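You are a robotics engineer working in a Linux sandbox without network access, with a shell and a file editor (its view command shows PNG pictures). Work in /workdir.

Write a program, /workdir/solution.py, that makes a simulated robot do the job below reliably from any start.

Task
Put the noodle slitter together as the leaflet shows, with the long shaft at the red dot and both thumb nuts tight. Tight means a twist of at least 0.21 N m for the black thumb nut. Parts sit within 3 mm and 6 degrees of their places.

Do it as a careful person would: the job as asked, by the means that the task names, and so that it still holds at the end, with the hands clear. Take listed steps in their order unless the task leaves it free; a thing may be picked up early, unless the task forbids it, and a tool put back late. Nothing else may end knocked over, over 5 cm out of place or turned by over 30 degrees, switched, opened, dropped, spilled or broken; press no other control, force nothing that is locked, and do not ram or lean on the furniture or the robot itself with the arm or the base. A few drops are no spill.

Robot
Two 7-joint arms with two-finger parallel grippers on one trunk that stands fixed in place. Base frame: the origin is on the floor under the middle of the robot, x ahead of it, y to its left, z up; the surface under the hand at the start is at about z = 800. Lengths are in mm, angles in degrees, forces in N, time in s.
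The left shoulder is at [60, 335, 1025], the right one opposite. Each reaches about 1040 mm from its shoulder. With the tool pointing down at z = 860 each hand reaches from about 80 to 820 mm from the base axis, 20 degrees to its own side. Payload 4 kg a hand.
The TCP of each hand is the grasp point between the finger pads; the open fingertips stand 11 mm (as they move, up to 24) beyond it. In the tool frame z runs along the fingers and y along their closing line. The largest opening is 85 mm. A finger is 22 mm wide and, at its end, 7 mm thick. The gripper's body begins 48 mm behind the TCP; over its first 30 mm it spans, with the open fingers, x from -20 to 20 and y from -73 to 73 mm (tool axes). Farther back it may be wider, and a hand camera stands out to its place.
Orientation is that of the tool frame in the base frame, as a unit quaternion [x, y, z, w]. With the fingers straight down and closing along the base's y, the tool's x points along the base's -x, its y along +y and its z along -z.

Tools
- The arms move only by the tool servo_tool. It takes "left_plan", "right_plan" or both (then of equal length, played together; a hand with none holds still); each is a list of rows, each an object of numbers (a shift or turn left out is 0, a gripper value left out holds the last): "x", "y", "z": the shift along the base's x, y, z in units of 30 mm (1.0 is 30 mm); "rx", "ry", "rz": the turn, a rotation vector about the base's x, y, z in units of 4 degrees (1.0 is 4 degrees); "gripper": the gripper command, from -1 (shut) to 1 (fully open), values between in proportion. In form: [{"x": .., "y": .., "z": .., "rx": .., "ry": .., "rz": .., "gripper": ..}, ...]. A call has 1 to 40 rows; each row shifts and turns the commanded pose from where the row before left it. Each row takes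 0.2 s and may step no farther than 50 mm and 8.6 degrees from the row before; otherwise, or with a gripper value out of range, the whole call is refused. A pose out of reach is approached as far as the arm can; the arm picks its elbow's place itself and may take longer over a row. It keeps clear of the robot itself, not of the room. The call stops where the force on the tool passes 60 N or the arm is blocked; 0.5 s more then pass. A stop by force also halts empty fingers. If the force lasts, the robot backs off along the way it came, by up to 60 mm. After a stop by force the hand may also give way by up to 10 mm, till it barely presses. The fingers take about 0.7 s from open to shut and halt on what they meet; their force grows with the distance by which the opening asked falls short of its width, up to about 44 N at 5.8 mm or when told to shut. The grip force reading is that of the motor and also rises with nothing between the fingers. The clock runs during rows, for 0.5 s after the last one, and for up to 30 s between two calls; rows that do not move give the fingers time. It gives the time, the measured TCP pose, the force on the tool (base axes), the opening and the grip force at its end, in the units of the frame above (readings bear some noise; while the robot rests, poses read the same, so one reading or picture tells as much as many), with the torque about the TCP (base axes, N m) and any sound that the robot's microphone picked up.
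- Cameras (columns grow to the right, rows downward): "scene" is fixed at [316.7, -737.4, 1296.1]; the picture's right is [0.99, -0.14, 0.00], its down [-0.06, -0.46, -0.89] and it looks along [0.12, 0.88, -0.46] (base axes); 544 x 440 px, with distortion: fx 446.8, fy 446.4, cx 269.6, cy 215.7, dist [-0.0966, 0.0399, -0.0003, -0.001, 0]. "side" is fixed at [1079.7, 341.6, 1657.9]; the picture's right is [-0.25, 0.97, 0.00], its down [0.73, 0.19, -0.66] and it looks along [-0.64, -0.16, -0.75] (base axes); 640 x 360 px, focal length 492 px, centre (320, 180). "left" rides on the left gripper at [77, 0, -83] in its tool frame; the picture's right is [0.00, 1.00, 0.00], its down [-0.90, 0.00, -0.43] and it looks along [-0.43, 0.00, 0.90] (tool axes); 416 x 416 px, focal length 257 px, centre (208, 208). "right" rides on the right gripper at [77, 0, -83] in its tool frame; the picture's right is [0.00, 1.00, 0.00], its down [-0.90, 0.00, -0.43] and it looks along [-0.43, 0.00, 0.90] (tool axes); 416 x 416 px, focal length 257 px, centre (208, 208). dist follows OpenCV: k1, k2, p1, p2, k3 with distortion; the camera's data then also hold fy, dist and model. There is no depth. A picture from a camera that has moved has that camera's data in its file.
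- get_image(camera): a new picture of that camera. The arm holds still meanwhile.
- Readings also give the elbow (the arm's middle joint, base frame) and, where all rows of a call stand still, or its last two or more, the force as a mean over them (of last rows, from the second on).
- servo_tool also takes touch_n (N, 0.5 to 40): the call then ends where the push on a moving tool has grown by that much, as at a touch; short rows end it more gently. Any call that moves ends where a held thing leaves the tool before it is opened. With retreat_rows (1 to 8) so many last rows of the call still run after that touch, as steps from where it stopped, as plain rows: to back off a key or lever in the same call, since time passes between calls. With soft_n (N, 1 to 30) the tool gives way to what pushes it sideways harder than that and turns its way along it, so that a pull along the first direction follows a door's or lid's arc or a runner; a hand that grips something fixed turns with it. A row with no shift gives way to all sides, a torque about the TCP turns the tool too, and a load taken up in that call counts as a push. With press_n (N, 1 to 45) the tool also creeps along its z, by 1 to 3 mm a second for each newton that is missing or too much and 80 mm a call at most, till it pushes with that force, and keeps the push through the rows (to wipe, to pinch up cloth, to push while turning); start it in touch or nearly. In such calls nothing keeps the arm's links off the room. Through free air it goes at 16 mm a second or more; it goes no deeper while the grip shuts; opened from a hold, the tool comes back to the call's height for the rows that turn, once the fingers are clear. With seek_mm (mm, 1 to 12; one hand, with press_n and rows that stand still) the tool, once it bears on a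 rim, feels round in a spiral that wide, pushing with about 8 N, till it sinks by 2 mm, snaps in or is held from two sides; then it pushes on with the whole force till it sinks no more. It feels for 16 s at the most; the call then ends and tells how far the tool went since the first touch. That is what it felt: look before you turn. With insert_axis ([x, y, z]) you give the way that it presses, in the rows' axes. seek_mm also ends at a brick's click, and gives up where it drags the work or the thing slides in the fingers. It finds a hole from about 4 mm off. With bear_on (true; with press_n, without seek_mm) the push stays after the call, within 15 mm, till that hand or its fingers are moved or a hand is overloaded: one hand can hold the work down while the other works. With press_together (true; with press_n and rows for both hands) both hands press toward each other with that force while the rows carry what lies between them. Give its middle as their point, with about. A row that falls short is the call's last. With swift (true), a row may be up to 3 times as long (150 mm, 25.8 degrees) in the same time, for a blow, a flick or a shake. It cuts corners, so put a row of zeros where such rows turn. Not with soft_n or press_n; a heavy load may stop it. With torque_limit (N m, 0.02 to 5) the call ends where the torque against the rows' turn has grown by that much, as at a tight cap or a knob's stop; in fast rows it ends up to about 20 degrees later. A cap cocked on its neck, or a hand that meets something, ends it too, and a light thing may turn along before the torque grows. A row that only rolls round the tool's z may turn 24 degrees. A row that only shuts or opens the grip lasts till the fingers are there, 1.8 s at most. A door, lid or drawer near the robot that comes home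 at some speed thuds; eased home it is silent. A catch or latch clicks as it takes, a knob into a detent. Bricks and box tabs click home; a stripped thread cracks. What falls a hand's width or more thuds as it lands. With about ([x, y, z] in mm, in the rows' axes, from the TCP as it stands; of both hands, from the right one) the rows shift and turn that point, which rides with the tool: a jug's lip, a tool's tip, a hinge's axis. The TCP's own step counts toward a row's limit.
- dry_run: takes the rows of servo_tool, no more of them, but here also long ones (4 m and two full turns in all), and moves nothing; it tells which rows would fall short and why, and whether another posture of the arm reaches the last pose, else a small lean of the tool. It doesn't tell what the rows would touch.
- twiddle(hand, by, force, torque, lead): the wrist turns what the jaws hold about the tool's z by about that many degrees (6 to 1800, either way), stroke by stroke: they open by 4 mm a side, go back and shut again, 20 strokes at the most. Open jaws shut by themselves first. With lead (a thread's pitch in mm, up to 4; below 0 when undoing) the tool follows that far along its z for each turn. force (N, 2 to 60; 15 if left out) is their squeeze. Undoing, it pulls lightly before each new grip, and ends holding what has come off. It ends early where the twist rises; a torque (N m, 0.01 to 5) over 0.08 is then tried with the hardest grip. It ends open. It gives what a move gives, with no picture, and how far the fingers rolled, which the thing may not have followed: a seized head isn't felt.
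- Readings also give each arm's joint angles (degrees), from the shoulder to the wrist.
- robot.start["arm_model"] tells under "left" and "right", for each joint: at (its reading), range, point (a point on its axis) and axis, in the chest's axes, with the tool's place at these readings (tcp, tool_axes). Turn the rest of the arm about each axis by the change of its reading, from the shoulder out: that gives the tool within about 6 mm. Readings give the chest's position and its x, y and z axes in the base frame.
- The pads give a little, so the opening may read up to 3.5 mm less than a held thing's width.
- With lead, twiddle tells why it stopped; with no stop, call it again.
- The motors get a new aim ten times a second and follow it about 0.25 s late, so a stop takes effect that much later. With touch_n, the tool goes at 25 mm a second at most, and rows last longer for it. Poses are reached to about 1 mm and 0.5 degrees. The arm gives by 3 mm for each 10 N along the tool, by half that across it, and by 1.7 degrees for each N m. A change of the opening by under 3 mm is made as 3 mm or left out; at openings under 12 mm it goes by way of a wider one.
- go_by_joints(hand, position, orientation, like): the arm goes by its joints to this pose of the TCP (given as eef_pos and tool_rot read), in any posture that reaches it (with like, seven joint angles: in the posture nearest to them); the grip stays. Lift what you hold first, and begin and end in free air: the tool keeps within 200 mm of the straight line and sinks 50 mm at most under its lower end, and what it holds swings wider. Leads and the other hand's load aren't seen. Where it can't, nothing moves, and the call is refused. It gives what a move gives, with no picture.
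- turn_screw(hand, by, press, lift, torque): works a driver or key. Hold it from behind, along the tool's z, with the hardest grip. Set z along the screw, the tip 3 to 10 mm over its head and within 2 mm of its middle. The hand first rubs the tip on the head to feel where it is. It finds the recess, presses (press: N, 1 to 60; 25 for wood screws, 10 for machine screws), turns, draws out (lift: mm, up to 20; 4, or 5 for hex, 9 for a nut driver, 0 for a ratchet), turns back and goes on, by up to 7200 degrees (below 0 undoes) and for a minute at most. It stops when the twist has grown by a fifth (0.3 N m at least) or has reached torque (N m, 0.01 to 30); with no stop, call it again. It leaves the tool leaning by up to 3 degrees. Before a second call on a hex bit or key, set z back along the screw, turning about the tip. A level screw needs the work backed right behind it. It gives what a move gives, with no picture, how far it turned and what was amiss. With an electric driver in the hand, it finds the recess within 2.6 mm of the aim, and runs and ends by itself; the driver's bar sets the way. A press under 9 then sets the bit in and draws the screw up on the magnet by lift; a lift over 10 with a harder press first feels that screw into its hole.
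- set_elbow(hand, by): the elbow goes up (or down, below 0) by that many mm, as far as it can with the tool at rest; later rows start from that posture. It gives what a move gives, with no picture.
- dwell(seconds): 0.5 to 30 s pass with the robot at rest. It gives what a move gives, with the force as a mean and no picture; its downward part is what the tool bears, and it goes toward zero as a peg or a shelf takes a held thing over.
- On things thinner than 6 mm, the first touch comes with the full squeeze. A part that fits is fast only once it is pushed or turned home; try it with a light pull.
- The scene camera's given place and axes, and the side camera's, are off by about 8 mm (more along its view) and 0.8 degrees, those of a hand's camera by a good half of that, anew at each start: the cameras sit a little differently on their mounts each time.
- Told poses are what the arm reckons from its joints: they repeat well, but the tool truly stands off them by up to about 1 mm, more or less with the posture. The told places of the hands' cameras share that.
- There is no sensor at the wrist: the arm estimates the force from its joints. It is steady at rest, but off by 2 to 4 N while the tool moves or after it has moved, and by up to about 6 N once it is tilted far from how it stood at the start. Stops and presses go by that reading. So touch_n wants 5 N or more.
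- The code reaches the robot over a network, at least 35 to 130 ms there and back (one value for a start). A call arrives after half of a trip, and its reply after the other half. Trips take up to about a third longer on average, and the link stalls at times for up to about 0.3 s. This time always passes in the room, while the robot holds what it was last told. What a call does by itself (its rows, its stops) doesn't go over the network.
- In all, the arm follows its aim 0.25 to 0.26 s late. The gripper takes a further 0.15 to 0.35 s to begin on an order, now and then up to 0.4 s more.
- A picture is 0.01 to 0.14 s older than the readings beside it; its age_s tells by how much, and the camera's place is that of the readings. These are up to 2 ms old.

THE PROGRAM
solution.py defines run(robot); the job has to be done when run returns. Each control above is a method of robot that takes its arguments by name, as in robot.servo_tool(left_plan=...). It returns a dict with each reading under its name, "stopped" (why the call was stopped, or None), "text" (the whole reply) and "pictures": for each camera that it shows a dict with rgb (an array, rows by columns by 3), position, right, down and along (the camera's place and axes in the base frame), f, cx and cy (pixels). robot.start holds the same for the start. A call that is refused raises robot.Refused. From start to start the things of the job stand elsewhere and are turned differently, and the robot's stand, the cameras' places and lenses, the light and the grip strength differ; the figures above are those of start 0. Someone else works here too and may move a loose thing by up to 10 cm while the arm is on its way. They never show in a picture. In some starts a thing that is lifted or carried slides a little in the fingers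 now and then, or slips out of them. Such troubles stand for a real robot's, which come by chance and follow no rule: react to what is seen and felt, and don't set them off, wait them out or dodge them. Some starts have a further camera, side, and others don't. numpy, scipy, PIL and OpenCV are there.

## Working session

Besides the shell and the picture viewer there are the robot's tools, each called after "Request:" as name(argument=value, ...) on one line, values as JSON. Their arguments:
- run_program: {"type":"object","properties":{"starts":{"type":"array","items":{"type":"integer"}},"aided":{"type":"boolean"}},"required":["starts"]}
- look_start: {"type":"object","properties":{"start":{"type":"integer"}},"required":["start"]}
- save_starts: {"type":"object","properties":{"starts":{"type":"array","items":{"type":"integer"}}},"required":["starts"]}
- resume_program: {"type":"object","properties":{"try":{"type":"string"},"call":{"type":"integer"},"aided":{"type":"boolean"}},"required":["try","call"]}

Start 0 reads:
clock: 0.0
left_eef_pos: [402.7, 221.9, 1102.1]
left_tool_rot: [0.0, 1.0, 0.0, 0.0]
left_ft_force: [0.0, 0.0, 0.0]
left_wrist_torque: [0.0, 0.0, 0.0]
left_gripper_width: 85.0
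left_grip_force: 0.0
left_joint angles: [1.6, 7.2, -18.1, 88.9, 2.2, 84.3, 160.2]
left_elbow: [111.0, 334.0, 1443.0]
right_eef_pos: [359.4, -110.4, 1151.5]
right_tool_rot: [-0.001, 1.0, 0.0, -0.001]
right_ft_force: [0.0, 0.0, 0.0]
right_wrist_torque: [0.0, 0.0, 0.0]
right_gripper_width: 85.0
right_grip_force: 0.0
right_joint angles: [32.4, 8.1, -4.4, 78.4, 0.6, 93.6, 143.3]
right_elbow: [111.9, -303.1, 1441.0]
chest position: [0.1, -0.1, 1024.8]
chest axes: [[1.0, 0.0, 0.0], [0.0, 1.0, 0.0], [0.0, 0.0, 1.0]]
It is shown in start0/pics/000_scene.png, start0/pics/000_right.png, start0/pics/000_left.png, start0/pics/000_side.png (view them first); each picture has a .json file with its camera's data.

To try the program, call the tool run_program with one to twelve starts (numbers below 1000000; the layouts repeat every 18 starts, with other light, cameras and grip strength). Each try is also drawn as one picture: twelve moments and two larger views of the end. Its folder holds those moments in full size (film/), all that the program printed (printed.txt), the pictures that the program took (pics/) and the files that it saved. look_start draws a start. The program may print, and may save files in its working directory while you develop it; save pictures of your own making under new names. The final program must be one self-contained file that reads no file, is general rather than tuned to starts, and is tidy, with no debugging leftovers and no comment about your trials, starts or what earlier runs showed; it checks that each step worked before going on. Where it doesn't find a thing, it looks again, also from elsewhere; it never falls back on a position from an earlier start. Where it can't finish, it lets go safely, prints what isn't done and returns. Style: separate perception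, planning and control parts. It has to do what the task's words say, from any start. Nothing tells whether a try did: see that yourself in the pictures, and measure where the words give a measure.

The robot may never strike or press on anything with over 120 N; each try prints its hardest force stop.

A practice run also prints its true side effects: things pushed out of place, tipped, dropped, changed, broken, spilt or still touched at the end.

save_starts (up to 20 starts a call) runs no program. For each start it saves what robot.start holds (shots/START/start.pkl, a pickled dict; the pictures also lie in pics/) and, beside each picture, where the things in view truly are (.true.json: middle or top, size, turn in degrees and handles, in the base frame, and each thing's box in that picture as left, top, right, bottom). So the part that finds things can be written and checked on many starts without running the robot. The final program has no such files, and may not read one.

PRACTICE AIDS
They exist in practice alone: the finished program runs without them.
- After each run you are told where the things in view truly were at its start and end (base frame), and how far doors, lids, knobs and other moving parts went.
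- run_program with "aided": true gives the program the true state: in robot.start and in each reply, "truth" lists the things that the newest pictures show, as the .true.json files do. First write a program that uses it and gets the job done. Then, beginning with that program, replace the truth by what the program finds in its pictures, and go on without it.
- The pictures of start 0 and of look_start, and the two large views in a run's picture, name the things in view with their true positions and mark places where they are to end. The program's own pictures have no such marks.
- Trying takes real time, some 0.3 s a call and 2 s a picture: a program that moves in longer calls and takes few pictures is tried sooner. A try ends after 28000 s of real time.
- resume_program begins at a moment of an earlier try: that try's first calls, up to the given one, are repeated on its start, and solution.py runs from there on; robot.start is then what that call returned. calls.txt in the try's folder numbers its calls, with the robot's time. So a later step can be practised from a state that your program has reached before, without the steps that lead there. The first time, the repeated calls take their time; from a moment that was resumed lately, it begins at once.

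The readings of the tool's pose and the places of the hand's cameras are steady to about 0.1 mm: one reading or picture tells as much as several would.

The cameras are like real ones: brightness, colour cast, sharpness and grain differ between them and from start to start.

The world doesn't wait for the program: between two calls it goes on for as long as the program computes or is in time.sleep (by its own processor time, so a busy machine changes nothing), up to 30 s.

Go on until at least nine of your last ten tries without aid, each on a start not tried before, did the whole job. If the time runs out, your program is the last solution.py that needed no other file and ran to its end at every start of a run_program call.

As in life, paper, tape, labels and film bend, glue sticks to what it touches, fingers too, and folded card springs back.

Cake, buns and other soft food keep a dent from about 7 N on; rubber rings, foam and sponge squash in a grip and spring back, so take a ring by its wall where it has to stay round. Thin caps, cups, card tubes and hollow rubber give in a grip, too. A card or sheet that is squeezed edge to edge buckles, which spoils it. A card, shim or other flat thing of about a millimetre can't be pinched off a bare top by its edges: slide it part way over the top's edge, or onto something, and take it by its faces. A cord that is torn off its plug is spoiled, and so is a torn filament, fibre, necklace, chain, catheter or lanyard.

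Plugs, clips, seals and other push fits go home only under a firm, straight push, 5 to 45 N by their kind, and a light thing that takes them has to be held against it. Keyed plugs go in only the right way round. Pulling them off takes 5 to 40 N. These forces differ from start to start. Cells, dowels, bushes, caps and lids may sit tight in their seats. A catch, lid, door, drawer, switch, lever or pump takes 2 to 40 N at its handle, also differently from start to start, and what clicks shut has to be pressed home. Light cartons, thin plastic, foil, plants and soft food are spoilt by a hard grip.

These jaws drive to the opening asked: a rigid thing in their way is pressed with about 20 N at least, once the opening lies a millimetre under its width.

```bash
cd /workdir; ls -laR . | head -60; cat start0/pics/*.json; nproc; free -g; python3 -c "import cv2, scipy, numpy; print(cv2.__version__, scipy.__version__, numpy.__version__)"
```

```text
.:
total 16
drwxr-xr-x  4 agent agent 4096 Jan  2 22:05 .
drwxr-xr-x 22 root  root  4096 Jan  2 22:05 ..
drwxr-xr-x  2 agent agent 4096 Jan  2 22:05 pics
drwxr-xr-x  3 agent agent 4096 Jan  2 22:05 start0

./pics:
total 8
drwxr-xr-x 2 agent agent 4096 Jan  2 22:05 .
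drwxr-xr-x 4 agent agent 4096 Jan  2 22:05 ..

./start0:
total 12
drwxr-xr-x 3 agent agent 4096 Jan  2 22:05 .
drwxr-xr-x 4 agent agent 4096 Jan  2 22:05 ..
drwxr-xr-x 2 agent agent 4096 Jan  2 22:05 pics

./start0/pics:
total 1228
drwxr-xr-x 2 agent agent   4096 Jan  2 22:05 .
drwxr-xr-x 3 agent agent   4096 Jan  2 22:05 ..
-rw-r--r-- 1 agent agent    195 Jan  1  1970 000_left.json
-rw-r--r-- 1 agent agent 290126 Jan  1  1970 000_left.png
-rw-r--r-- 1 agent agent    195 Jan  1  1970 000_right.json
-rw-r--r-- 1 agent agent 274668 Jan  1  1970 000_right.png
-rw-r--r-- 1 agent agent    276 Jan  1  1970 000_scene.json
-rw-r--r-- 1 agent agent 335413 Jan  1  1970 000_scene.png
-rw-r--r-- 1 agent agent    197 Jan  1  1970 000_side.json
-rw-r--r-- 1 agent agent 323879 Jan  1  1970 000_side.png
{"position": [325.0, 222.5, 1184.4], "right": [-0.0003, 1.0, -0.0007], "down": [0.9026, 0.0006, 0.4304], "along": [0.4304, -0.0004, -0.9026], "f": 257.4, "cx": 208.0, "cy": 208.0, "age_s": 0.036}{"position": [282.7, -110.9, 1234.1], "right": [-0.0014, 1.0, -0.0003], "down": [0.9032, 0.0014, 0.4292], "along": [0.4292, 0.0004, -0.9032], "f": 257.4, "cx": 208.0, "cy": 208.0, "age_s": 0.033}{"position": [316.7, -737.4, 1296.1], "right": [0.9906, -0.1366, 0.0], "down": [-0.0631, -0.4578, -0.8868], "along": [0.1211, 0.8785, -0.4622], "f": 446.8, "cx": 269.6, "cy": 215.7, "fy": 446.4, "dist": [-0.0966, 0.0399, -0.0003, -0.001, 0], "model": "radial", "age_s": 0.052}{"position": [1079.7, 341.6, 1657.9], "right": [-0.2481, 0.9687, 0.0], "down": [0.7258, 0.1859, -0.6624], "along": [-0.6417, -0.1643, -0.7492], "f": 491.9, "cx": 320.0, "cy": 180.0, "age_s": 0.093}2
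               total        used        free      shared  buff/cache   available
Mem:               3           0           3           0           0           3
Swap:              0           0           0
4.12.0 1.16.1 2.3.5
```

View /workdir/start0/pics/000_scene.png

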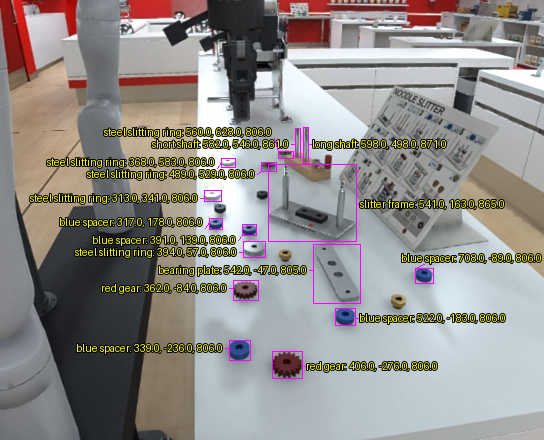

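View /workdir/start0/pics/000_right.png

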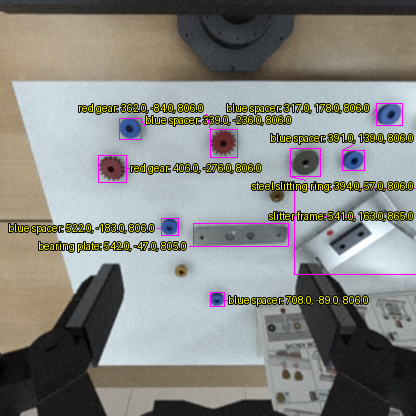

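View /workdir/start0/pics/000_left.png

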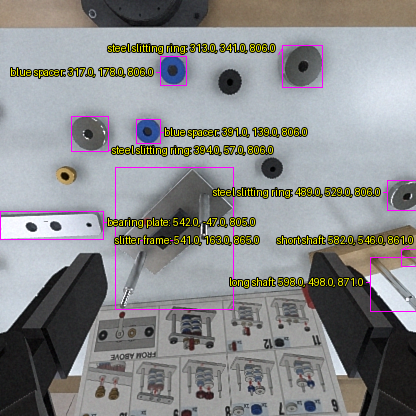

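View /workdir/start0/pics/000_side.png

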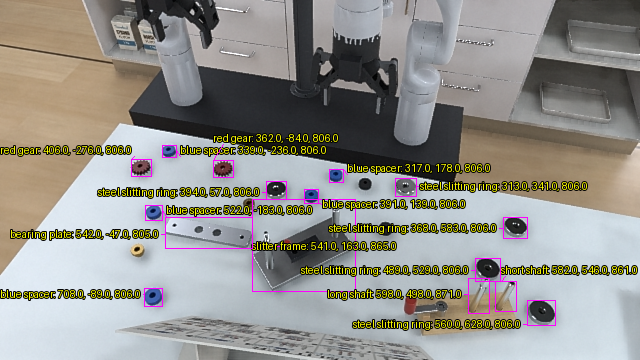

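Request:
save_starts(starts=[0,1,2,3,4,5,6,7,8,9,10,11,12,13,14,15,16,17])

```text
shots/0: start.pkl, pics/000_scene.true.json, pics/000_right.true.json, pics/000_left.true.json, pics/000_side.true.json
shots/1: start.pkl, pics/000_scene.true.json, pics/000_right.true.json, pics/000_left.true.json, pics/000_side.true.json
shots/2: start.pkl, pics/000_scene.true.json, pics/000_right.true.json, pics/000_left.true.json, pics/000_side.true.json
shots/3: start.pkl, pics/000_scene.true.json, pics/000_right.true.json, pics/000_left.true.json, pics/000_side.true.json
shots/4: start.pkl, pics/000_scene.true.json, pics/000_right.true.json, pics/000_left.true.json, pics/000_side.true.json
shots/5: start.pkl, pics/000_scene.true.json, pics/000_right.true.json, pics/000_left.true.json, pics/000_side.true.json
shots/6: start.pkl, pics/000_scene.true.json, pics/000_right.true.json, pics/000_left.true.json, pics/000_side.true.json
shots/7: start.pkl, pics/000_scene.true.json, pics/000_right.true.json, pics/000_left.true.json, pics/000_side.true.json
shots/8: start.pkl, pics/000_scene.true.json, pics/000_right.true.json, pics/000_left.true.json, pics/000_side.true.json
shots/9: start.pkl, pics/000_scene.true.json, pics/000_right.true.json, pics/000_left.true.json, pics/000_side.true.json
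shots/10: start.pkl, pics/000_scene.true.json, pics/000_right.true.json, pics/000_left.true.json, pics/000_side.true.json
shots/11: start.pkl, pics/000_scene.true.json, pics/000_right.true.json, pics/000_left.true.json, pics/000_side.true.json
shots/12: start.pkl, pics/000_scene.true.json, pics/000_right.true.json, pics/000_left.true.json, pics/000_side.true.json
shots/13: start.pkl, pics/000_scene.true.json, pics/000_right.true.json, pics/000_left.true.json, pics/000_side.true.json
shots/14: start.pkl, pics/000_scene.true.json, pics/000_right.true.json, pics/000_left.true.json, pics/000_side.true.json
shots/15: start.pkl, pics/000_scene.true.json, pics/000_right.true.json, pics/000_left.true.json, pics/000_side.true.json
shots/16: start.pkl, pics/000_scene.true.json, pics/000_right.true.json, pics/000_left.true.json, pics/000_side.true.json
shots/17: start.pkl, pics/000_scene.true.json, pics/000_right.true.json, pics/000_left.true.json, pics/000_side.true.json
```

```bash
cd /workdir; ls -R shots/0; for f in shots/0/pics/*.true.json; do echo $f; cat $f; echo; done; python3 -c "
import pickle
d=pickle.load(open('shots/0/start.pkl','rb'))
for k,v in d.items():
    if k=='pictures':
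        for c,p in v.items(): print(c,{a:(b if a!='rgb' else b.shape) for a,b in p.items()})
    else: print(k,v)
"
```

```text
shots/0:
pics
start.pkl

shots/0/pics:
000_left.json
000_left.png
000_left.true.json
000_right.json
000_right.png
000_right.true.json
000_scene.json
000_scene.png
000_scene.true.json
000_side.json
000_side.png
000_side.true.json
shots/0/pics/000_left.true.json
{"time_s": 0.0, "things": [{"name": "slitter frame", "centre": [541.0, 163.0, 865.0], "size": [190.0, 90.0, 129.0], "yaw": -45.0, "tilt": 0, "foot_top_z": [800.0, 929.0], "box": [115, 167, 233, 309]}, {"name": "short shaft", "centre": [582.0, 546.0, 861.0], "size": [12.0, 12.0, 109.0], "yaw": -71.0, "tilt": 0, "foot_top_z": [806.0, 915.0], "box": [401, 249, 416, 266]}, {"name": "long shaft", "centre": [598.0, 498.0, 871.0], "size": [12.0, 12.0, 129.0], "yaw": -71.0, "tilt": 0, "foot_top_z": [806.0, 935.0], "box": [370, 257, 416, 311]}, {"name": "steel slitting ring", "centre": [489.0, 529.0, 806.0], "size": [46.0, 46.0, 12.0], "yaw": 142.0, "tilt": 0, "foot_top_z": [800.0, 812.0], "box": [387, 180, 416, 210]}, {"name": "blue spacer", "centre": [708.0, -89.0, 806.0], "size": [32.0, 32.0, 12.0], "yaw": 47.0, "tilt": 0, "foot_top_z": [800.0, 812.0]}, {"name": "steel slitting ring", "centre": [368.0, 583.0, 806.0], "size": [46.0, 46.0, 12.0], "yaw": 44.0, "tilt": 0, "foot_top_z": [800.0, 812.0]}, {"name": "blue spacer", "centre": [391.0, 139.0, 806.0], "size": [32.0, 32.0, 12.0], "yaw": 16.0, "tilt": 0, "foot_top_z": [800.0, 812.0], "box": [136, 119, 160, 143]}, {"name": "steel slitting ring", "centre": [313.0, 341.0, 806.0], "size": [46.0, 46.0, 12.0], "yaw": -176.0, "tilt": 0, "foot_top_z": [800.0, 812.0], "box": [282, 45, 322, 87]}, {"name": "blue spacer", "centre": [522.0, -183.0, 806.0],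 "size": [32.0, 32.0, 12.0], "yaw": -134.0, "tilt": 0, "foot_top_z": [800.0, 812.0]}, {"name": "steel slitting ring", "centre": [394.0, 57.0, 806.0], "size": [46.0, 46.0, 12.0], "yaw": 100.0, "tilt": 0, "foot_top_z": [800.0, 812.0], "box": [71, 116, 108, 151]}, {"name": "blue spacer", "centre": [339.0, -236.0, 806.0], "size": [32.0, 32.0, 12.0], "yaw": 144.0, "tilt": 0, "foot_top_z": [800.0, 812.0]}, {"name": "steel slitting ring", "centre": [560.0, 628.0, 806.0], "size": [46.0, 46.0, 12.0], "yaw": 157.0, "tilt": 0, "foot_top_z": [800.0, 812.0]}, {"name": "blue spacer", "centre": [317.0, 178.0, 806.0], "size": [32.0, 32.0, 12.0], "yaw": 18.0, "tilt": 0, "foot_top_z": [800.0, 812.0], "box": [160, 56, 186, 85]}, {"name": "red gear", "centre": [362.0, -84.0, 806.0], "size": [44.0, 44.0, 12.0], "yaw": -10.0, "tilt": 0, "foot_top_z": [800.0, 812.0]}, {"name": "red gear", "centre": [406.0, -276.0, 806.0], "size": [44.0, 44.0, 12.0], "yaw": -110.0, "tilt": 0, "foot_top_z": [800.0, 812.0]}, {"name": "bearing plate", "centre": [542.0, -47.0, 805.0], "size": [184.0, 40.0, 10.0], "yaw": 92.0, "tilt": 0, "foot_top_z": [800.0, 810.0], "box": [0, 211, 103, 239]}]}
shots/0/pics/000_right.true.json
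{"time_s": 0.0, "things": [{"name": "slitter frame", "centre": [541.0, 163.0, 865.0], "size": [190.0, 90.0, 129.0], "yaw": -45.0, "tilt": 0, "foot_top_z": [800.0, 929.0], "box": [294, 188, 416, 274]}, {"name": "short shaft", "centre": [582.0, 546.0, 861.0], "size": [12.0, 12.0, 109.0], "yaw": -71.0, "tilt": 0, "foot_top_z": [806.0, 915.0]}, {"name": "long shaft", "centre": [598.0, 498.0, 871.0], "size": [12.0, 12.0, 129.0], "yaw": -71.0, "tilt": 0, "foot_top_z": [806.0, 935.0]}, {"name": "steel slitting ring", "centre": [489.0, 529.0, 806.0], "size": [46.0, 46.0, 12.0], "yaw": 142.0, "tilt": 0, "foot_top_z": [800.0, 812.0]}, {"name": "blue spacer", "centre": [708.0, -89.0, 806.0], "size": [32.0, 32.0, 12.0], "yaw": 47.0, "tilt": 0, "foot_top_z": [800.0, 812.0], "box": [210, 292, 224, 306]}, {"name": "steel slitting ring", "centre": [368.0, 583.0, 806.0], "size": [46.0, 46.0, 12.0], "yaw": 44.0, "tilt": 0, "foot_top_z": [800.0, 812.0]}, {"name": "blue spacer", "centre": [391.0, 139.0, 806.0], "size": [32.0, 32.0, 12.0], "yaw": 16.0, "tilt": 0, "foot_top_z": [800.0, 812.0], "box": [342, 150, 364, 170]}, {"name": "steel slitting ring", "centre": [313.0, 341.0, 806.0], "size": [46.0, 46.0, 12.0], "yaw": -176.0, "tilt": 0, "foot_top_z": [800.0, 812.0]}, {"name": "blue spacer", "centre": [522.0, -183.0, 806.0], "size": [32.0, 32.0, 12.0], "yaw": -134.0, "tilt": 0, "foot_top_z": [800.0, 812.0], "box": [161, 218, 178, 235]}, {"name": "steel slitting ring", "centre": [394.0, 57.0, 806.0], "size": [46.0, 46.0, 12.0], "yaw": 100.0, "tilt": 0, "foot_top_z": [800.0, 812.0], "box": [290, 148, 320, 176]}, {"name": "blue spacer", "centre": [339.0, -236.0, 806.0], "size": [32.0, 32.0, 12.0], "yaw": 144.0, "tilt": 0, "foot_top_z": [800.0, 812.0], "box": [119, 118, 141, 139]}, {"name": "steel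 slitting ring", "centre": [560.0, 628.0, 806.0], "size": [46.0, 46.0, 12.0], "yaw": 157.0, "tilt": 0, "foot_top_z": [800.0, 812.0]}, {"name": "blue spacer", "centre": [317.0, 178.0, 806.0], "size": [32.0, 32.0, 12.0], "yaw": 18.0, "tilt": 0, "foot_top_z": [800.0, 812.0], "box": [376, 103, 402, 125]}, {"name": "red gear", "centre": [362.0, -84.0, 806.0], "size": [44.0, 44.0, 12.0], "yaw": -10.0, "tilt": 0, "foot_top_z": [800.0, 812.0], "box": [210, 129, 237, 157]}, {"name": "red gear", "centre": [406.0, -276.0, 806.0], "size": [44.0, 44.0, 12.0], "yaw": -110.0, "tilt": 0, "foot_top_z": [800.0, 812.0], "box": [98, 155, 126, 182]}, {"name": "bearing plate", "centre": [542.0, -47.0, 805.0], "size": [184.0, 40.0, 10.0], "yaw": 92.0, "tilt": 0, "foot_top_z": [800.0, 810.0], "box": [193, 223, 288, 246]}]}
shots/0/pics/000_scene.true.json
{"time_s": 0.0, "things": [{"name": "slitter frame", "centre": [541.0, 163.0, 865.0], "size": [190.0, 90.0, 129.0], "yaw": -45.0, "tilt": 0, "foot_top_z": [800.0, 929.0], "box": [268, 164, 356, 241]}, {"name": "short shaft", "centre": [582.0, 546.0, 861.0], "size": [12.0, 12.0, 109.0], "yaw": -71.0, "tilt": 0, "foot_top_z": [806.0, 915.0], "box": [295, 128, 300, 157]}, {"name": "long shaft", "centre": [598.0, 498.0, 871.0], "size": [12.0, 12.0, 129.0], "yaw": -71.0, "tilt": 0, "foot_top_z": [806.0, 935.0], "box": [303, 127, 308, 163]}, {"name": "steel slitting ring", "centre": [489.0, 529.0, 806.0], "size": [46.0, 46.0, 12.0], "yaw": 142.0, "tilt": 0, "foot_top_z": [800.0, 812.0], "box": [261, 162, 276, 171]}, {"name": "blue spacer", "centre": [708.0, -89.0, 806.0], "size": [32.0, 32.0, 12.0], "yaw": 47.0, "tilt": 0, "foot_top_z": [800.0, 812.0], "box": [415, 268, 433, 283]}, {"name": "steel slitting ring", "centre": [368.0, 583.0, 806.0], "size":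 [46.0, 46.0, 12.0], "yaw": 44.0, "tilt": 0, "foot_top_z": [800.0, 812.0], "box": [221, 158, 235, 167]}, {"name": "blue spacer", "centre": [391.0, 139.0, 806.0], "size": [32.0, 32.0, 12.0], "yaw": 16.0, "tilt": 0, "foot_top_z": [800.0, 812.0], "box": [242, 224, 256, 235]}, {"name": "steel slitting ring", "centre": [313.0, 341.0, 806.0], "size": [46.0, 46.0, 12.0], "yaw": -176.0, "tilt": 0, "foot_top_z": [800.0, 812.0], "box": [204, 190, 221, 201]}, {"name": "blue spacer", "centre": [522.0, -183.0, 806.0], "size": [32.0, 32.0, 12.0], "yaw": -134.0, "tilt": 0, "foot_top_z": [800.0, 812.0], "box": [335, 308, 355, 325]}, {"name": "steel slitting ring", "centre": [394.0, 57.0, 806.0], "size": [46.0, 46.0, 12.0], "yaw": 100.0, "tilt": 0, "foot_top_z": [800.0, 812.0], "box": [243, 241, 265, 257]}, {"name": "blue spacer", "centre": [339.0, -236.0, 806.0], "size": [32.0, 32.0, 12.0], "yaw": 144.0, "tilt": 0, "foot_top_z": [800.0, 812.0], "box": [229, 340, 250, 360]}, {"name": "steel slitting ring", "centre": [560.0, 628.0, 806.0], "size": [46.0, 46.0, 12.0], "yaw": 157.0, "tilt": 0, "foot_top_z": [800.0, 812.0], "box": [278, 151, 293, 158]}, {"name": "blue spacer", "centre": [317.0, 178.0, 806.0], "size": [32.0, 32.0, 12.0], "yaw": 18.0, "tilt": 0, "foot_top_z": [800.0, 812.0], "box": [209, 218, 222, 229]}, {"name": "red gear", "centre": [362.0, -84.0, 806.0], "size": [44.0, 44.0, 12.0], "yaw": -10.0, "tilt": 0, "foot_top_z": [800.0, 812.0], "box": [233, 280, 258, 300]}, {"name": "red gear", "centre": [406.0, -276.0, 806.0], "size": [44.0, 44.0, 12.0], "yaw": -110.0, "tilt": 0, "foot_top_z": [800.0, 812.0], "box": [272, 351, 302, 378]}, {"name": "bearing plate", "centre": [542.0, -47.0, 805.0], "size": [184.0, 40.0, 10.0], "yaw": 92.0, "tilt": 0, "foot_top_z": [800.0, 810.0], "box":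 [313, 244, 360, 303]}]}
shots/0/pics/000_side.true.json
{"time_s": 0.0, "things": [{"name": "slitter frame", "centre": [541.0, 163.0, 865.0], "size": [190.0, 90.0, 129.0], "yaw": -45.0, "tilt": 0, "foot_top_z": [800.0, 929.0], "box": [252, 199, 355, 291]}, {"name": "short shaft", "centre": [582.0, 546.0, 861.0], "size": [12.0, 12.0, 109.0], "yaw": -71.0, "tilt": 0, "foot_top_z": [806.0, 915.0], "box": [495, 281, 516, 311]}, {"name": "long shaft", "centre": [598.0, 498.0, 871.0], "size": [12.0, 12.0, 129.0], "yaw": -71.0, "tilt": 0, "foot_top_z": [806.0, 935.0], "box": [468, 278, 489, 313]}, {"name": "steel slitting ring", "centre": [489.0, 529.0, 806.0], "size": [46.0, 46.0, 12.0], "yaw": 142.0, "tilt": 0, "foot_top_z": [800.0, 812.0], "box": [475, 258, 500, 281]}, {"name": "blue spacer", "centre": [708.0, -89.0, 806.0], "size": [32.0, 32.0, 12.0], "yaw": 47.0, "tilt": 0, "foot_top_z": [800.0, 812.0], "box": [144, 288, 162, 306]}, {"name": "steel slitting ring", "centre": [368.0, 583.0, 806.0], "size": [46.0, 46.0, 12.0], "yaw": 44.0, "tilt": 0, "foot_top_z": [800.0, 812.0], "box": [503, 217, 527, 238]}, {"name": "blue spacer", "centre": [391.0, 139.0, 806.0], "size": [32.0, 32.0, 12.0], "yaw": 16.0, "tilt": 0, "foot_top_z": [800.0, 812.0], "box": [304, 189, 318, 203]}, {"name": "steel slitting ring", "centre": [313.0, 341.0, 806.0], "size": [46.0, 46.0, 12.0], "yaw": -176.0, "tilt": 0, "foot_top_z": [800.0, 812.0], "box": [395, 178, 416, 196]}, {"name": "blue spacer", "centre": [522.0, -183.0, 806.0], "size": [32.0, 32.0, 12.0], "yaw": -134.0, "tilt": 0, "foot_top_z": [800.0, 812.0], "box": [145, 205, 162, 220]}, {"name": "steel slitting ring", "centre": [394.0, 57.0, 806.0], "size": [46.0, 46.0, 12.0], "yaw": 100.0, "tilt": 0, "foot_top_z": [800.0, 812.0], "box": [266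, 181, 286, 199]}, {"name": "blue spacer", "centre": [339.0, -236.0, 806.0], "size": [32.0, 32.0, 12.0], "yaw": 144.0, "tilt": 0, "foot_top_z": [800.0, 812.0], "box": [162, 145, 176, 157]}, {"name": "steel slitting ring", "centre": [560.0, 628.0, 806.0], "size": [46.0, 46.0, 12.0], "yaw": 157.0, "tilt": 0, "foot_top_z": [800.0, 812.0], "box": [527, 300, 555, 325]}, {"name": "blue spacer", "centre": [317.0, 178.0, 806.0], "size": [32.0, 32.0, 12.0], "yaw": 18.0, "tilt": 0, "foot_top_z": [800.0, 812.0], "box": [329, 169, 343, 182]}, {"name": "red gear", "centre": [362.0, -84.0, 806.0], "size": [44.0, 44.0, 12.0], "yaw": -10.0, "tilt": 0, "foot_top_z": [800.0, 812.0], "box": [213, 160, 233, 177]}, {"name": "red gear", "centre": [406.0, -276.0, 806.0], "size": [44.0, 44.0, 12.0], "yaw": -110.0, "tilt": 0, "foot_top_z": [800.0, 812.0], "box": [131, 159, 151, 176]}, {"name": "bearing plate", "centre": [542.0, -47.0, 805.0], "size": [184.0, 40.0, 10.0], "yaw": 92.0, "tilt": 0, "foot_top_z": [800.0, 810.0], "box": [165, 217, 252, 248]}]}
stopped None
text clock: 0.0
left_eef_pos: [402.7, 221.9, 1102.1]
left_tool_rot: [0.0, 1.0, 0.0, 0.0]
left_ft_force: [0.0, 0.0, 0.0]
left_wrist_torque: [0.0, 0.0, 0.0]
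left_gripper_width: 85.0
left_grip_force: 0.0
left_joint angles: [1.6, 7.2, -18.1, 88.9, 2.2, 84.3, 160.2]
left_elbow: [111.0, 334.0, 1443.0]
right_eef_pos: [359.4, -110.4, 1151.5]
right_tool_rot: [-0.001, 1.0, 0.0, -0.001]
right_ft_force: [0.0, 0.0, 0.0]
right_wrist_torque: [0.0, 0.0, 0.0]
right_gripper_width: 85.0
right_grip_force: 0.0
right_joint angles: [32.4, 8.1, -4.4, 78.4, 0.6, 93.6, 143.3]
right_elbow: [111.9, -303.1, 1441.0]
chest position: [0.1, -0.1, 1024.8]
chest axes: [[1.0, 0.0, 0.0], [0.0, 1.0, 0.0], [0.0, 0.0, 1.0]]
clock 0.0
left_eef_pos [402.7, 221.9, 1102.1]
left_tool_rot [0.0, 1.0, 0.0, 0.0]
left_ft_force [0.0, 0.0, 0.0]
left_wrist_torque [0.0, 0.0, 0.0]
left_gripper_width 85.0
left_grip_force 0.0
left_joint angles [1.6, 7.2, -18.1, 88.9, 2.2, 84.3, 160.2]
left_elbow [111.0, 334.0, 1443.0]
right_eef_pos [359.4, -110.4, 1151.5]
right_tool_rot [-0.001, 1.0, 0.0, -0.001]
right_ft_force [0.0, 0.0, 0.0]
right_wrist_torque [0.0, 0.0, 0.0]
right_gripper_width 85.0
right_grip_force 0.0
right_joint angles [32.4, 8.1, -4.4, 78.4, 0.6, 93.6, 143.3]
right_elbow [111.9, -303.1, 1441.0]
chest position [0.1, -0.1, 1024.8]
chest axes [[1.0, 0.0, 0.0], [0.0, 1.0, 0.0], [0.0, 0.0, 1.0]]
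scene {'position': array([ 316.7, -737.4, 1296.1]), 'right': array([ 0.9906, -0.1366,  0.    ]), 'down': array([-0.0631, -0.4578, -0.8868]), 'along': array([ 0.1211,  0.8785, -0.4622]), 'f': 446.8, 'cx': 269.6, 'cy': 215.7, 'fy': 446.4, 'dist': array([-0.0966,  0.0399, -0.0003, -0.001 ,  0.    ]), 'model': 'radial', 'age_s': 0.052, 'rgb': (440, 544, 3)}
right {'position': array([ 282.7, -110.9, 1234.1]), 'right': array([-1.4e-03,  1.0e+00, -3.0e-04]), 'down': array([0.9032, 0.0014, 0.4292]), 'along': array([ 4.292e-01,  4.000e-04, -9.032e-01]), 'f': 257.4, 'cx': 208.0, 'cy': 208.0, 'age_s': 0.033, 'rgb': (416, 416, 3)}
left {'position': array([ 325. ,  222.5, 1184.4]), 'right': array([-3.e-04,  1.e+00, -7.e-04]), 'down': array([9.026e-01, 6.000e-04, 4.304e-01]), 'along': array([ 4.304e-01, -4.000e-04, -9.026e-01]), 'f': 257.4, 'cx': 208.0, 'cy': 208.0, 'age_s': 0.036, 'rgb': (416, 416, 3)}
side {'position': array([1079.7,  341.6, 1657.9]), 'right': array([-0.2481,  0.9687,  0.    ]), 'down': array([ 0.7258,  0.1859, -0.6624]), 'along': array([-0.6417, -0.1643, -0.7492]), 'f': 491.9, 'cx': 320.0, 'cy': 180.0, 'age_s': 0.093, 'rgb': (360, 640, 3)}
arm_model {'left': {'at': [1.59, 7.17, -18.12, 88.85, 2.21, 84.34, 160.21], 'range': [[-175.0, 175.0], [-126.0, 126.0], [-175.0, 175.0], [2.0, 145.0], [-175.0, 175.0], [-117.0, 117.0], [-175.0, 175.0]], 'point': [[60.0, 330.0, -128.4], [60.1, 335.4, 0.0], [86.6, 341.0, 208.7], [110.7, 334.3, 417.7], [303.7, 258.0, 397.4], [402.8, 222.2, 387.0], [402.7, 222.0, 219.5]], 'axis': [[0.0, 0.0, -1.0], [0.0277, 0.9996, 0.0], [0.1247, -0.0035, 0.9922], [0.3348, 0.9415, -0.0388], [0.9363, -0.337, -0.0987], [0.3386, 0.9409, -0.0004], [-0.0001, -0.0004, -1.0]], 'slides': [False, False, False, False, False, False, False], 'tcp': [402.7, 221.9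, 77.5], 'tool_axes': [[-1.0, 0.0, 0.0001], [0.0, 1.0, -0.0004], [-0.0001, -0.0004, -1.0]]}, 'right': {'at': [32.42, 8.06, -4.38, 78.44, 0.58, 93.59, 143.35], 'range': [[-175.0, 175.0], [-126.0, 126.0], [-175.0, 175.0], [2.0, 145.0], [-175.0, 175.0], [-117.0, 117.0], [-175.0, 175.0]], 'point': [[60.0, -330.0, -128.4], [62.9, -334.5, 0.0], [91.2, -324.1, 208.3], [112.3, -303.2, 416.7], [275.2, -173.7, 429.6], [359.8, -110.3, 436.1], [359.5, -110.2, 268.6]], 'axis': [[0.0, 0.0, 1.0], [-0.5361, 0.8442, 0.0], [-0.1183, -0.0751, -0.9901], [-0.5984, 0.8011, 0.0107], [-0.8, -0.5968, -0.0615], [-0.598, 0.8015, 0.0006], [0.0012, 0.0002, 1.0]], 'slides': [False, False, False, False, False, False, False], 'tcp': [359.4, -110.3, 126.6], 'tool_axes': [[-1.0, -0.0012, 0.0012], [-0.0012, 1.0, -0.0002], [-0.0012, -0.0002, -1.0]]}}
```

```bash
cd /workdir; mkdir -p v; cat > mont.py <<'E'
import sys, cv2, numpy as np
def mont(ims, cols, scale=1.0):
    ims=[cv2.resize(i,None,fx=scale,fy=scale,interpolation=cv2.INTER_CUBIC if scale>1 else cv2.INTER_AREA) for i in ims]
    h=max(i.shape[0] for i in ims); w=max(i.shape[1] for i in ims)
    rows=(len(ims)+cols-1)//cols
    o=np.zeros((rows*h,cols*w,3),np.uint8)
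    for k,i in enumerate(ims):
        r,c=divmod(k,cols); o[r*h:r*h+i.shape[0],c*w:c*w+i.shape[1]]=i
    return o
if __name__=='__main__':
    out,cols,scale=sys.argv[1],int(sys.argv[2]),float(sys.argv[3])
    cv2.imwrite(out,mont([cv2.imread(f) for f in sys.argv[4:]],cols,scale))
E
python3 mont.py v/a.png 3 1 shots/{0,1,2,3,4,5,6,7,8}/pics/000_scene.png
python3 mont.py v/b.png 3 1 shots/{9,10,11,12,13,14,15,16,17}/pics/000_scene.png
python3 - <<'E'
import json
for s in range(18):
    d=json.load(open(f'shots/{s}/pics/000_scene.true.json'))
    print(s,[(t['name'][:9],[int(x) for x in t['centre']],int(t['yaw'])) for t in d['things'] if t['name'] not in('steel slitting ring','blue spacer','red gear')], len(d['things']), set((t['name'][:5],tuple(t['size'])) for t in d['things']) if s<3 else '')
E
```

```text
0 [('slitter f', [541, 163, 865], -45), ('short sha', [582, 546, 861], -71), ('long shaf', [598, 498, 871], -71), ('bearing p', [542, -47, 805], 92)] 16 {('steel', (46.0, 46.0, 12.0)), ('blue ', (32.0, 32.0, 12.0)), ('slitt', (190.0, 90.0, 129.0)), ('beari', (184.0, 40.0, 10.0)), ('short', (12.0, 12.0, 109.0)), ('red g', (44.0, 44.0, 12.0)), ('long ', (12.0, 12.0, 129.0))}
1 [('slitter f', [563, 165, 865], 3), ('short sha', [611, 427, 861], -93), ('long shaf', [608, 378, 871], -93), ('bearing p', [614, -318, 805], 83)] 16 {('steel', (46.0, 46.0, 12.0)), ('blue ', (32.0, 32.0, 12.0)), ('slitt', (190.0, 90.0, 129.0)), ('beari', (184.0, 40.0, 10.0)), ('short', (12.0, 12.0, 109.0)), ('red g', (44.0, 44.0, 12.0)), ('long ', (12.0, 12.0, 129.0))}
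2 [('slitter f', [431, 238, 865], -67), ('short sha', [563, 588, 861], -77), ('long shaf', [573, 539, 871], -77), ('bearing p', [443, -68, 805], 76)] 16 {('steel', (46.0, 46.0, 12.0)), ('blue ', (32.0, 32.0, 12.0)), ('slitt', (190.0, 90.0, 129.0)), ('beari', (184.0, 40.0, 10.0)), ('short', (12.0, 12.0, 109.0)), ('red g', (44.0, 44.0, 12.0)), ('long ', (12.0, 12.0, 129.0))}
3 [('slitter f', [429, 92, 865], 78), ('short sha', [484, 576, 861], -86), ('long shaf', [488, 526, 871], -86), ('bearing p', [580, -44, 805], -92)] 16 
4 [('slitter f', [503, 239, 865], 8), ('short sha', [557, 500, 861], -83), ('long shaf', [563, 451, 871], -83), ('bearing p', [571, -50, 805], 176)] 16 
5 [('slitter f', [444, 220, 865], -175), ('short sha', [615, 524, 861], -121), ('long shaf', [590, 481, 871], -121), ('bearing p', [558, 39, 805], -105)] 16 
6 [('slitter f', [547, 94, 865], -30), ('short sha', [646, 457, 861], -87), ('long shaf', [649, 408, 871], -87), ('bearing p', [493, -54, 805], 9)] 16 
7 [('slitter f', [485, 187, 865], -94), ('short sha', [584, 458, 861], -66), ('long shaf', [605, 412, 871], -66), ('bearing p', [673, -209, 805], 36)] 16 
8 [('slitter f', [524, 104, 865], -145), ('short sha', [543, 532, 861], -101), ('long shaf', [534, 483, 871], -101), ('bearing p', [562, -184, 805], 12)] 16 
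9 [('slitter f', [427, 204, 865], 89), ('short sha', [475, 518, 861], -81), ('long shaf', [483, 469, 871], -81), ('bearing p', [492, 13, 805], 155)] 16 
10 [('slitter f', [488, 200, 865], -92), ('short sha', [585, 535, 861], -101), ('long shaf', [576, 485, 871], -101), ('bearing p', [458, -189, 805], -63)] 16 
11 [('slitter f', [550, 98, 865], -86), ('short sha', [599, 425, 861], -106), ('long shaf', [585, 377, 871], -106), ('bearing p', [537, -149, 805], -9)] 16 
12 [('slitter f', [661, 181, 865], -110), ('short sha', [651, 510, 861], -74), ('long shaf', [664, 462, 871], -74), ('bearing p', [637, -93, 805], -20)] 16 
13 [('slitter f', [441, 219, 865], -98), ('short sha', [644, 524, 861], -88), ('long shaf', [646, 474, 871], -88), ('bearing p', [630, -77, 805], 82)] 16 
14 [('slitter f', [462, 216, 865], -10), ('short sha', [600, 500, 861], -111), ('long shaf', [581, 454, 871], -111), ('bearing p', [535, -173, 805], 85)] 16 
15 [('slitter f', [616, 56, 865], -1), ('short sha', [636, 368, 861], -93), ('long shaf', [633, 318, 871], -93), ('bearing p', [697, -206, 805], -108)] 16 
16 [('slitter f', [452, 132, 865], -92), ('short sha', [595, 480, 861], -89), ('long shaf', [595, 430, 871], -89), ('bearing p', [564, -33, 805], 99)] 16 
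17 [('slitter f', [522, 175, 865], -89), ('short sha', [614, 449, 861], -87), ('long shaf', [617, 399, 871], -87), ('bearing p', [553, -165, 805], -170)] 16 
```

View /workdir/v/a.png

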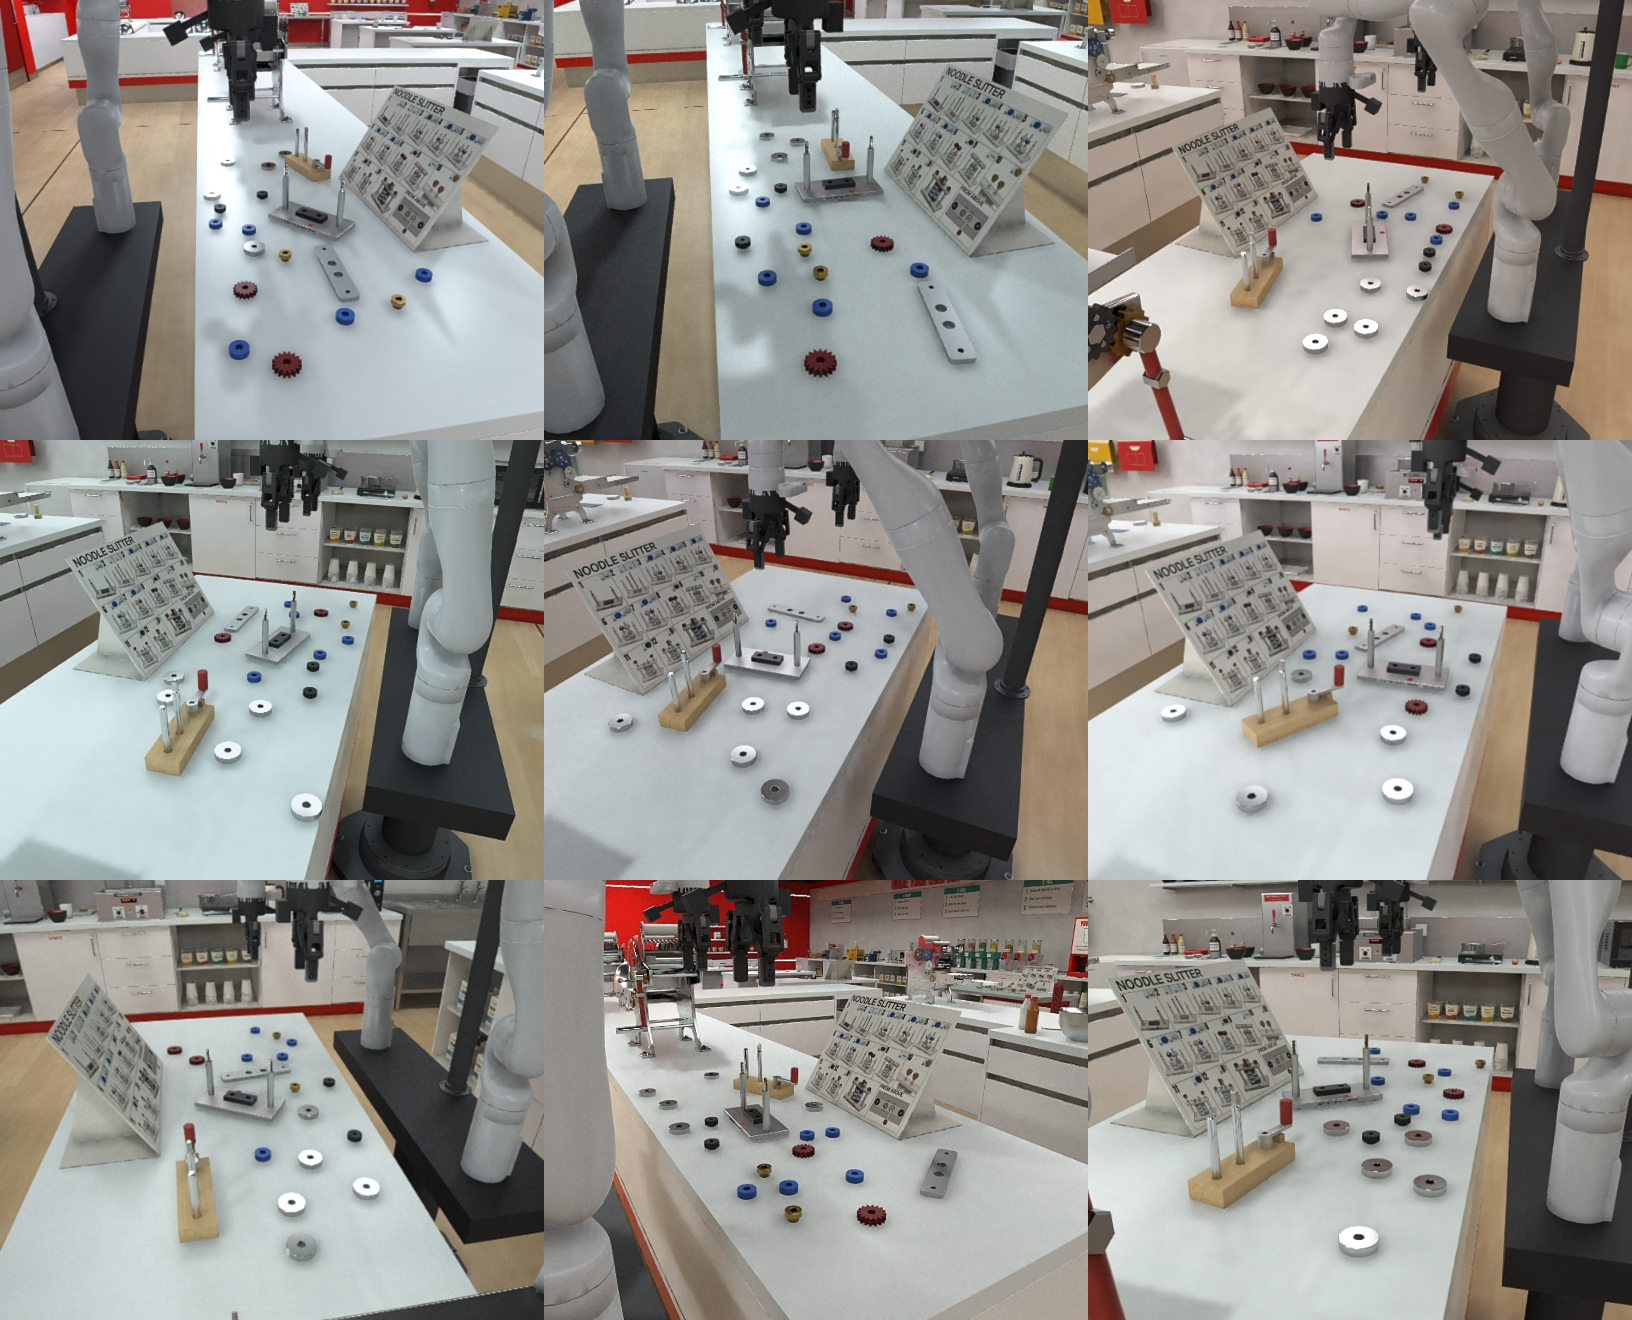

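View /workdir/v/b.png

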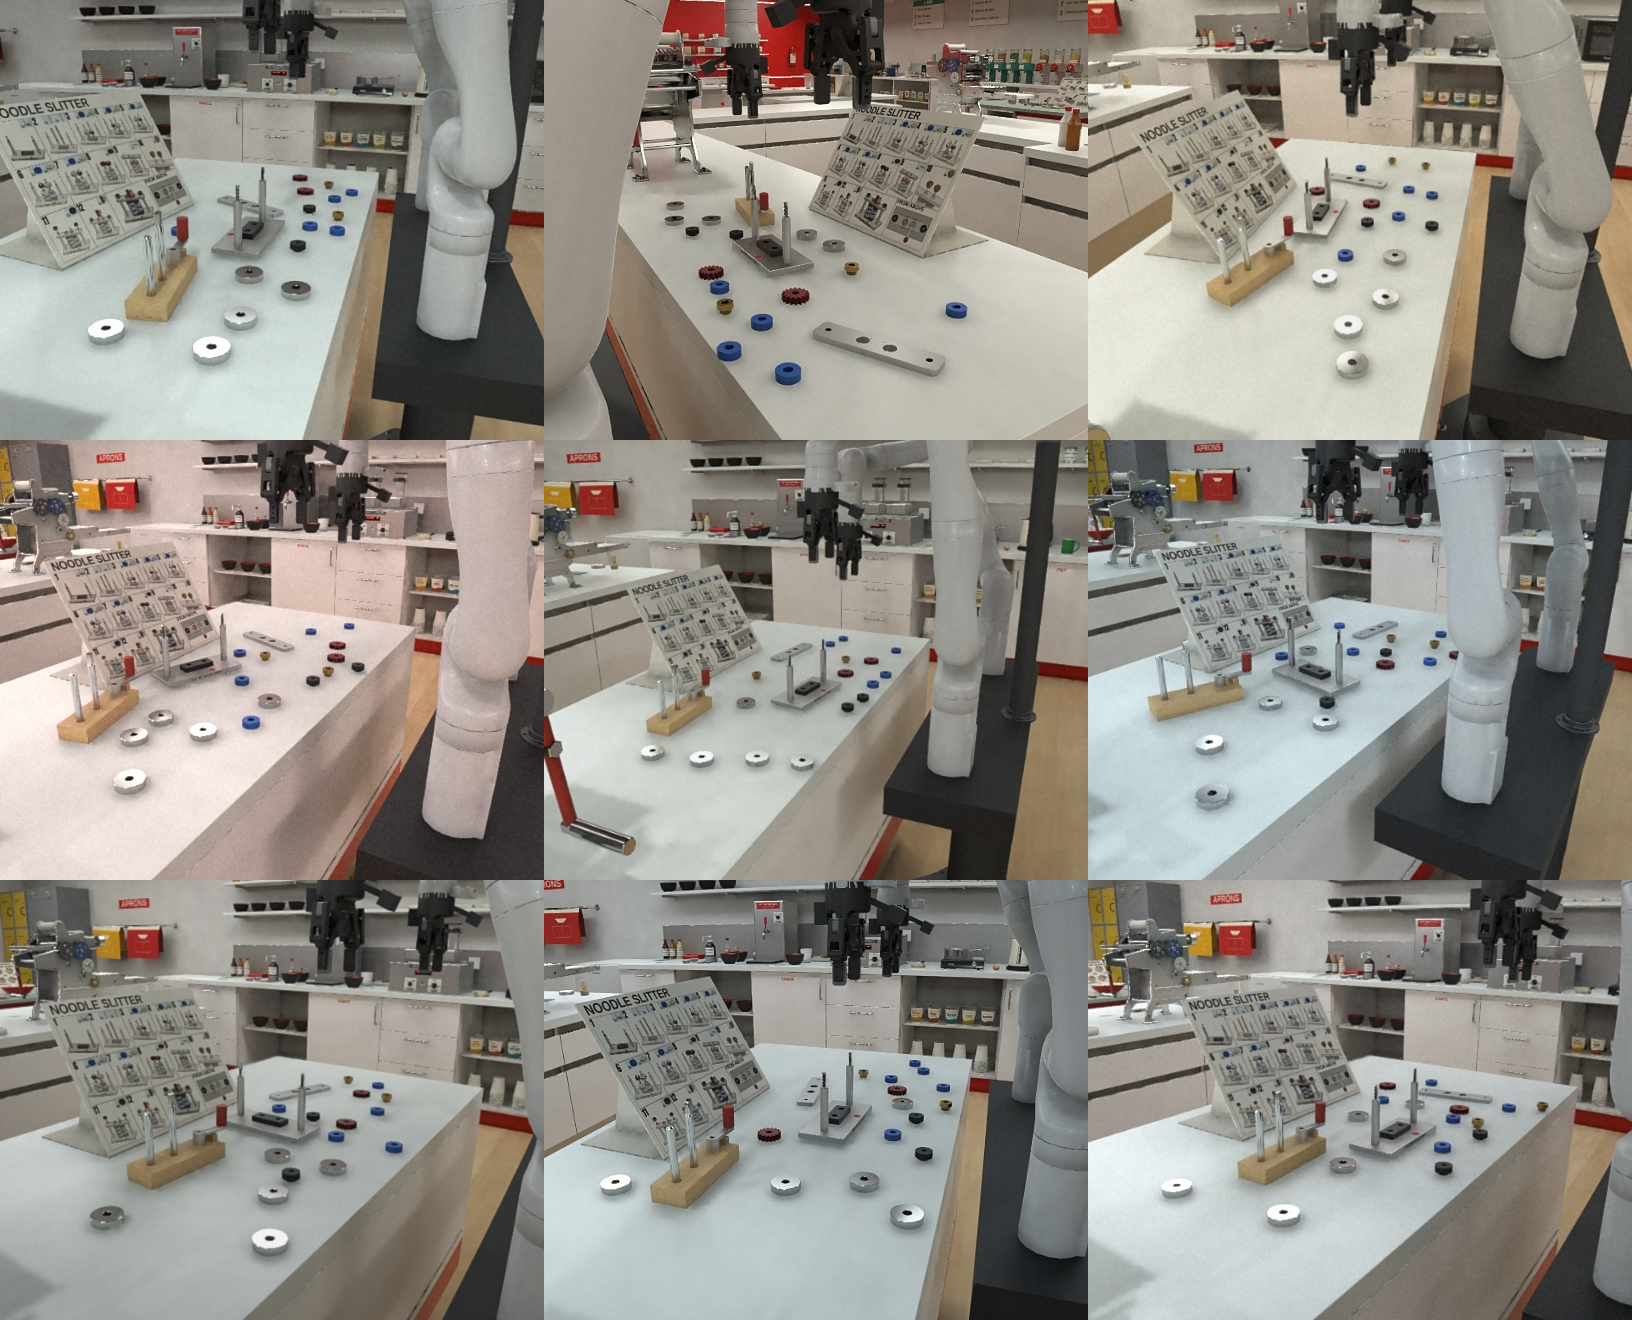

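```bash
cd /workdir; python3 - <<'E'
import pickle, numpy as np, cv2
d=pickle.load(open('shots/0/start.pkl','rb'))
def ray(p,u,v):
    if 'dist' in p:
        K=np.array([[p['f'],0,p['cx']],[0,p['fy'],p['cy']],[0,0,1]])
        x,y=cv2.undistortPoints(np.array([[[u,v]]],float),K,p['dist'])[0,0]
    else: x,y=(u-p['cx'])/p['f'],(v-p['cy'])/p['f']
    return x*p['right']+y*p['down']+p['along']
p=d['pictures']['scene']
for u,v in [(413,250),(338,162),(488,240)]:
    r=ray(p,u,v); t=(800-p['position'][2])/r[2]; print(p['position']+t*r)
r=ray(p,503,127)
for y in (0,30,60): t=(y-p['position'][1])/r[1]; print(p['position']+t*r)
p=d['pictures']['left']
for u,v in [(100,302),(310,288)]:
    r=ray(p,u,v); t=(800-p['position'][2])/r[2]; print(p['position']+t*r)
E
cat > lib0.py <<'E'
import numpy as np, cv2, time
from scipy.spatial.transform import Rotation as Rot
DOWN=Rot.from_quat([0,1,0,0])
def yawR(deg): return Rot.from_euler('z',deg,degrees=True)*DOWN
class Bot:
    def __init__(s,robot):
        s.r=robot; s.last=dict(robot.start)
    def upd(s,res):
        s.last.update(res); return res
    def pos(s,h): return np.array(s.last[h+'_eef_pos'],float)
    def rot(s,h): return Rot.from_quat(s.last[h+'_tool_rot'])
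    def move(s,h,p,R=None,grip=None,step=45,rstep=8,extra=0,**kw):
        d=np.array(p,float)-s.pos(h)
        rv=np.zeros(3) if R is None else (R*s.rot(h).inv()).as_rotvec(degrees=True)
        n=int(max(1,np.ceil(np.linalg.norm(d)/step),np.ceil(np.linalg.norm(rv)/rstep)))
        row=dict(x=d[0]/n/30,y=d[1]/n/30,z=d[2]/n/30,rx=rv[0]/n/4,ry=rv[1]/n/4,rz=rv[2]/n/4)
        if grip is not None: row['gripper']=grip
        rows=[dict(row) for _ in range(n)]+[{} for _ in range(extra)]
        while rows:
            res=s.upd(s.r.servo_tool(**{h+'_plan':rows[:40]},**kw)); rows=rows[40:]
            if res['stopped']: break
        return res
    def pic(s,c):
        return s.r.get_image(camera=c)['pictures'][c]
E
cat lib0.py > solution.py; cat >> solution.py <<'E'
def campose(campos,R):
    return np.array(campos)-R.apply([77,0,-83])
def run(robot):
    b=Bot(robot)
    res=b.move('right',[359,-250,1150],DOWN)
    print(res['text']); print(res.keys(), res['pictures'].keys())
    R=Rot.from_euler('y',-25,degrees=True)*DOWN
    n=np.array([-0.77,0,0.64])
    for c in ([775,200,915],):
        res=b.move('left',campose(np.array(c)+n*260,R),R); print(res['text']); b.pic('left')
    up=np.array([0.55,0,0.83])
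    for du in (70,0,-60):
        for y in (100,200,300):
            c=np.array([775,y,915])+up*du
            res=b.move('left',campose(c+n*195,R),R); print(res['stopped'],b.pos('left')); b.pic('left')
    print(res['text'])
E
```

```text
[725.59593272   8.51465217 800.        ]
[709.25159807 537.75717123 800.        ]
[911.4606561   23.29535705 800.        ]
[ 864.07995546    0.         1065.58956564]
[ 886.34927831   30.         1056.21159841]
[ 908.61860115   60.         1046.83363119]
[717.14772393   5.95174559 800.        ]
[680.26198081 420.44889421 800.        ]
```

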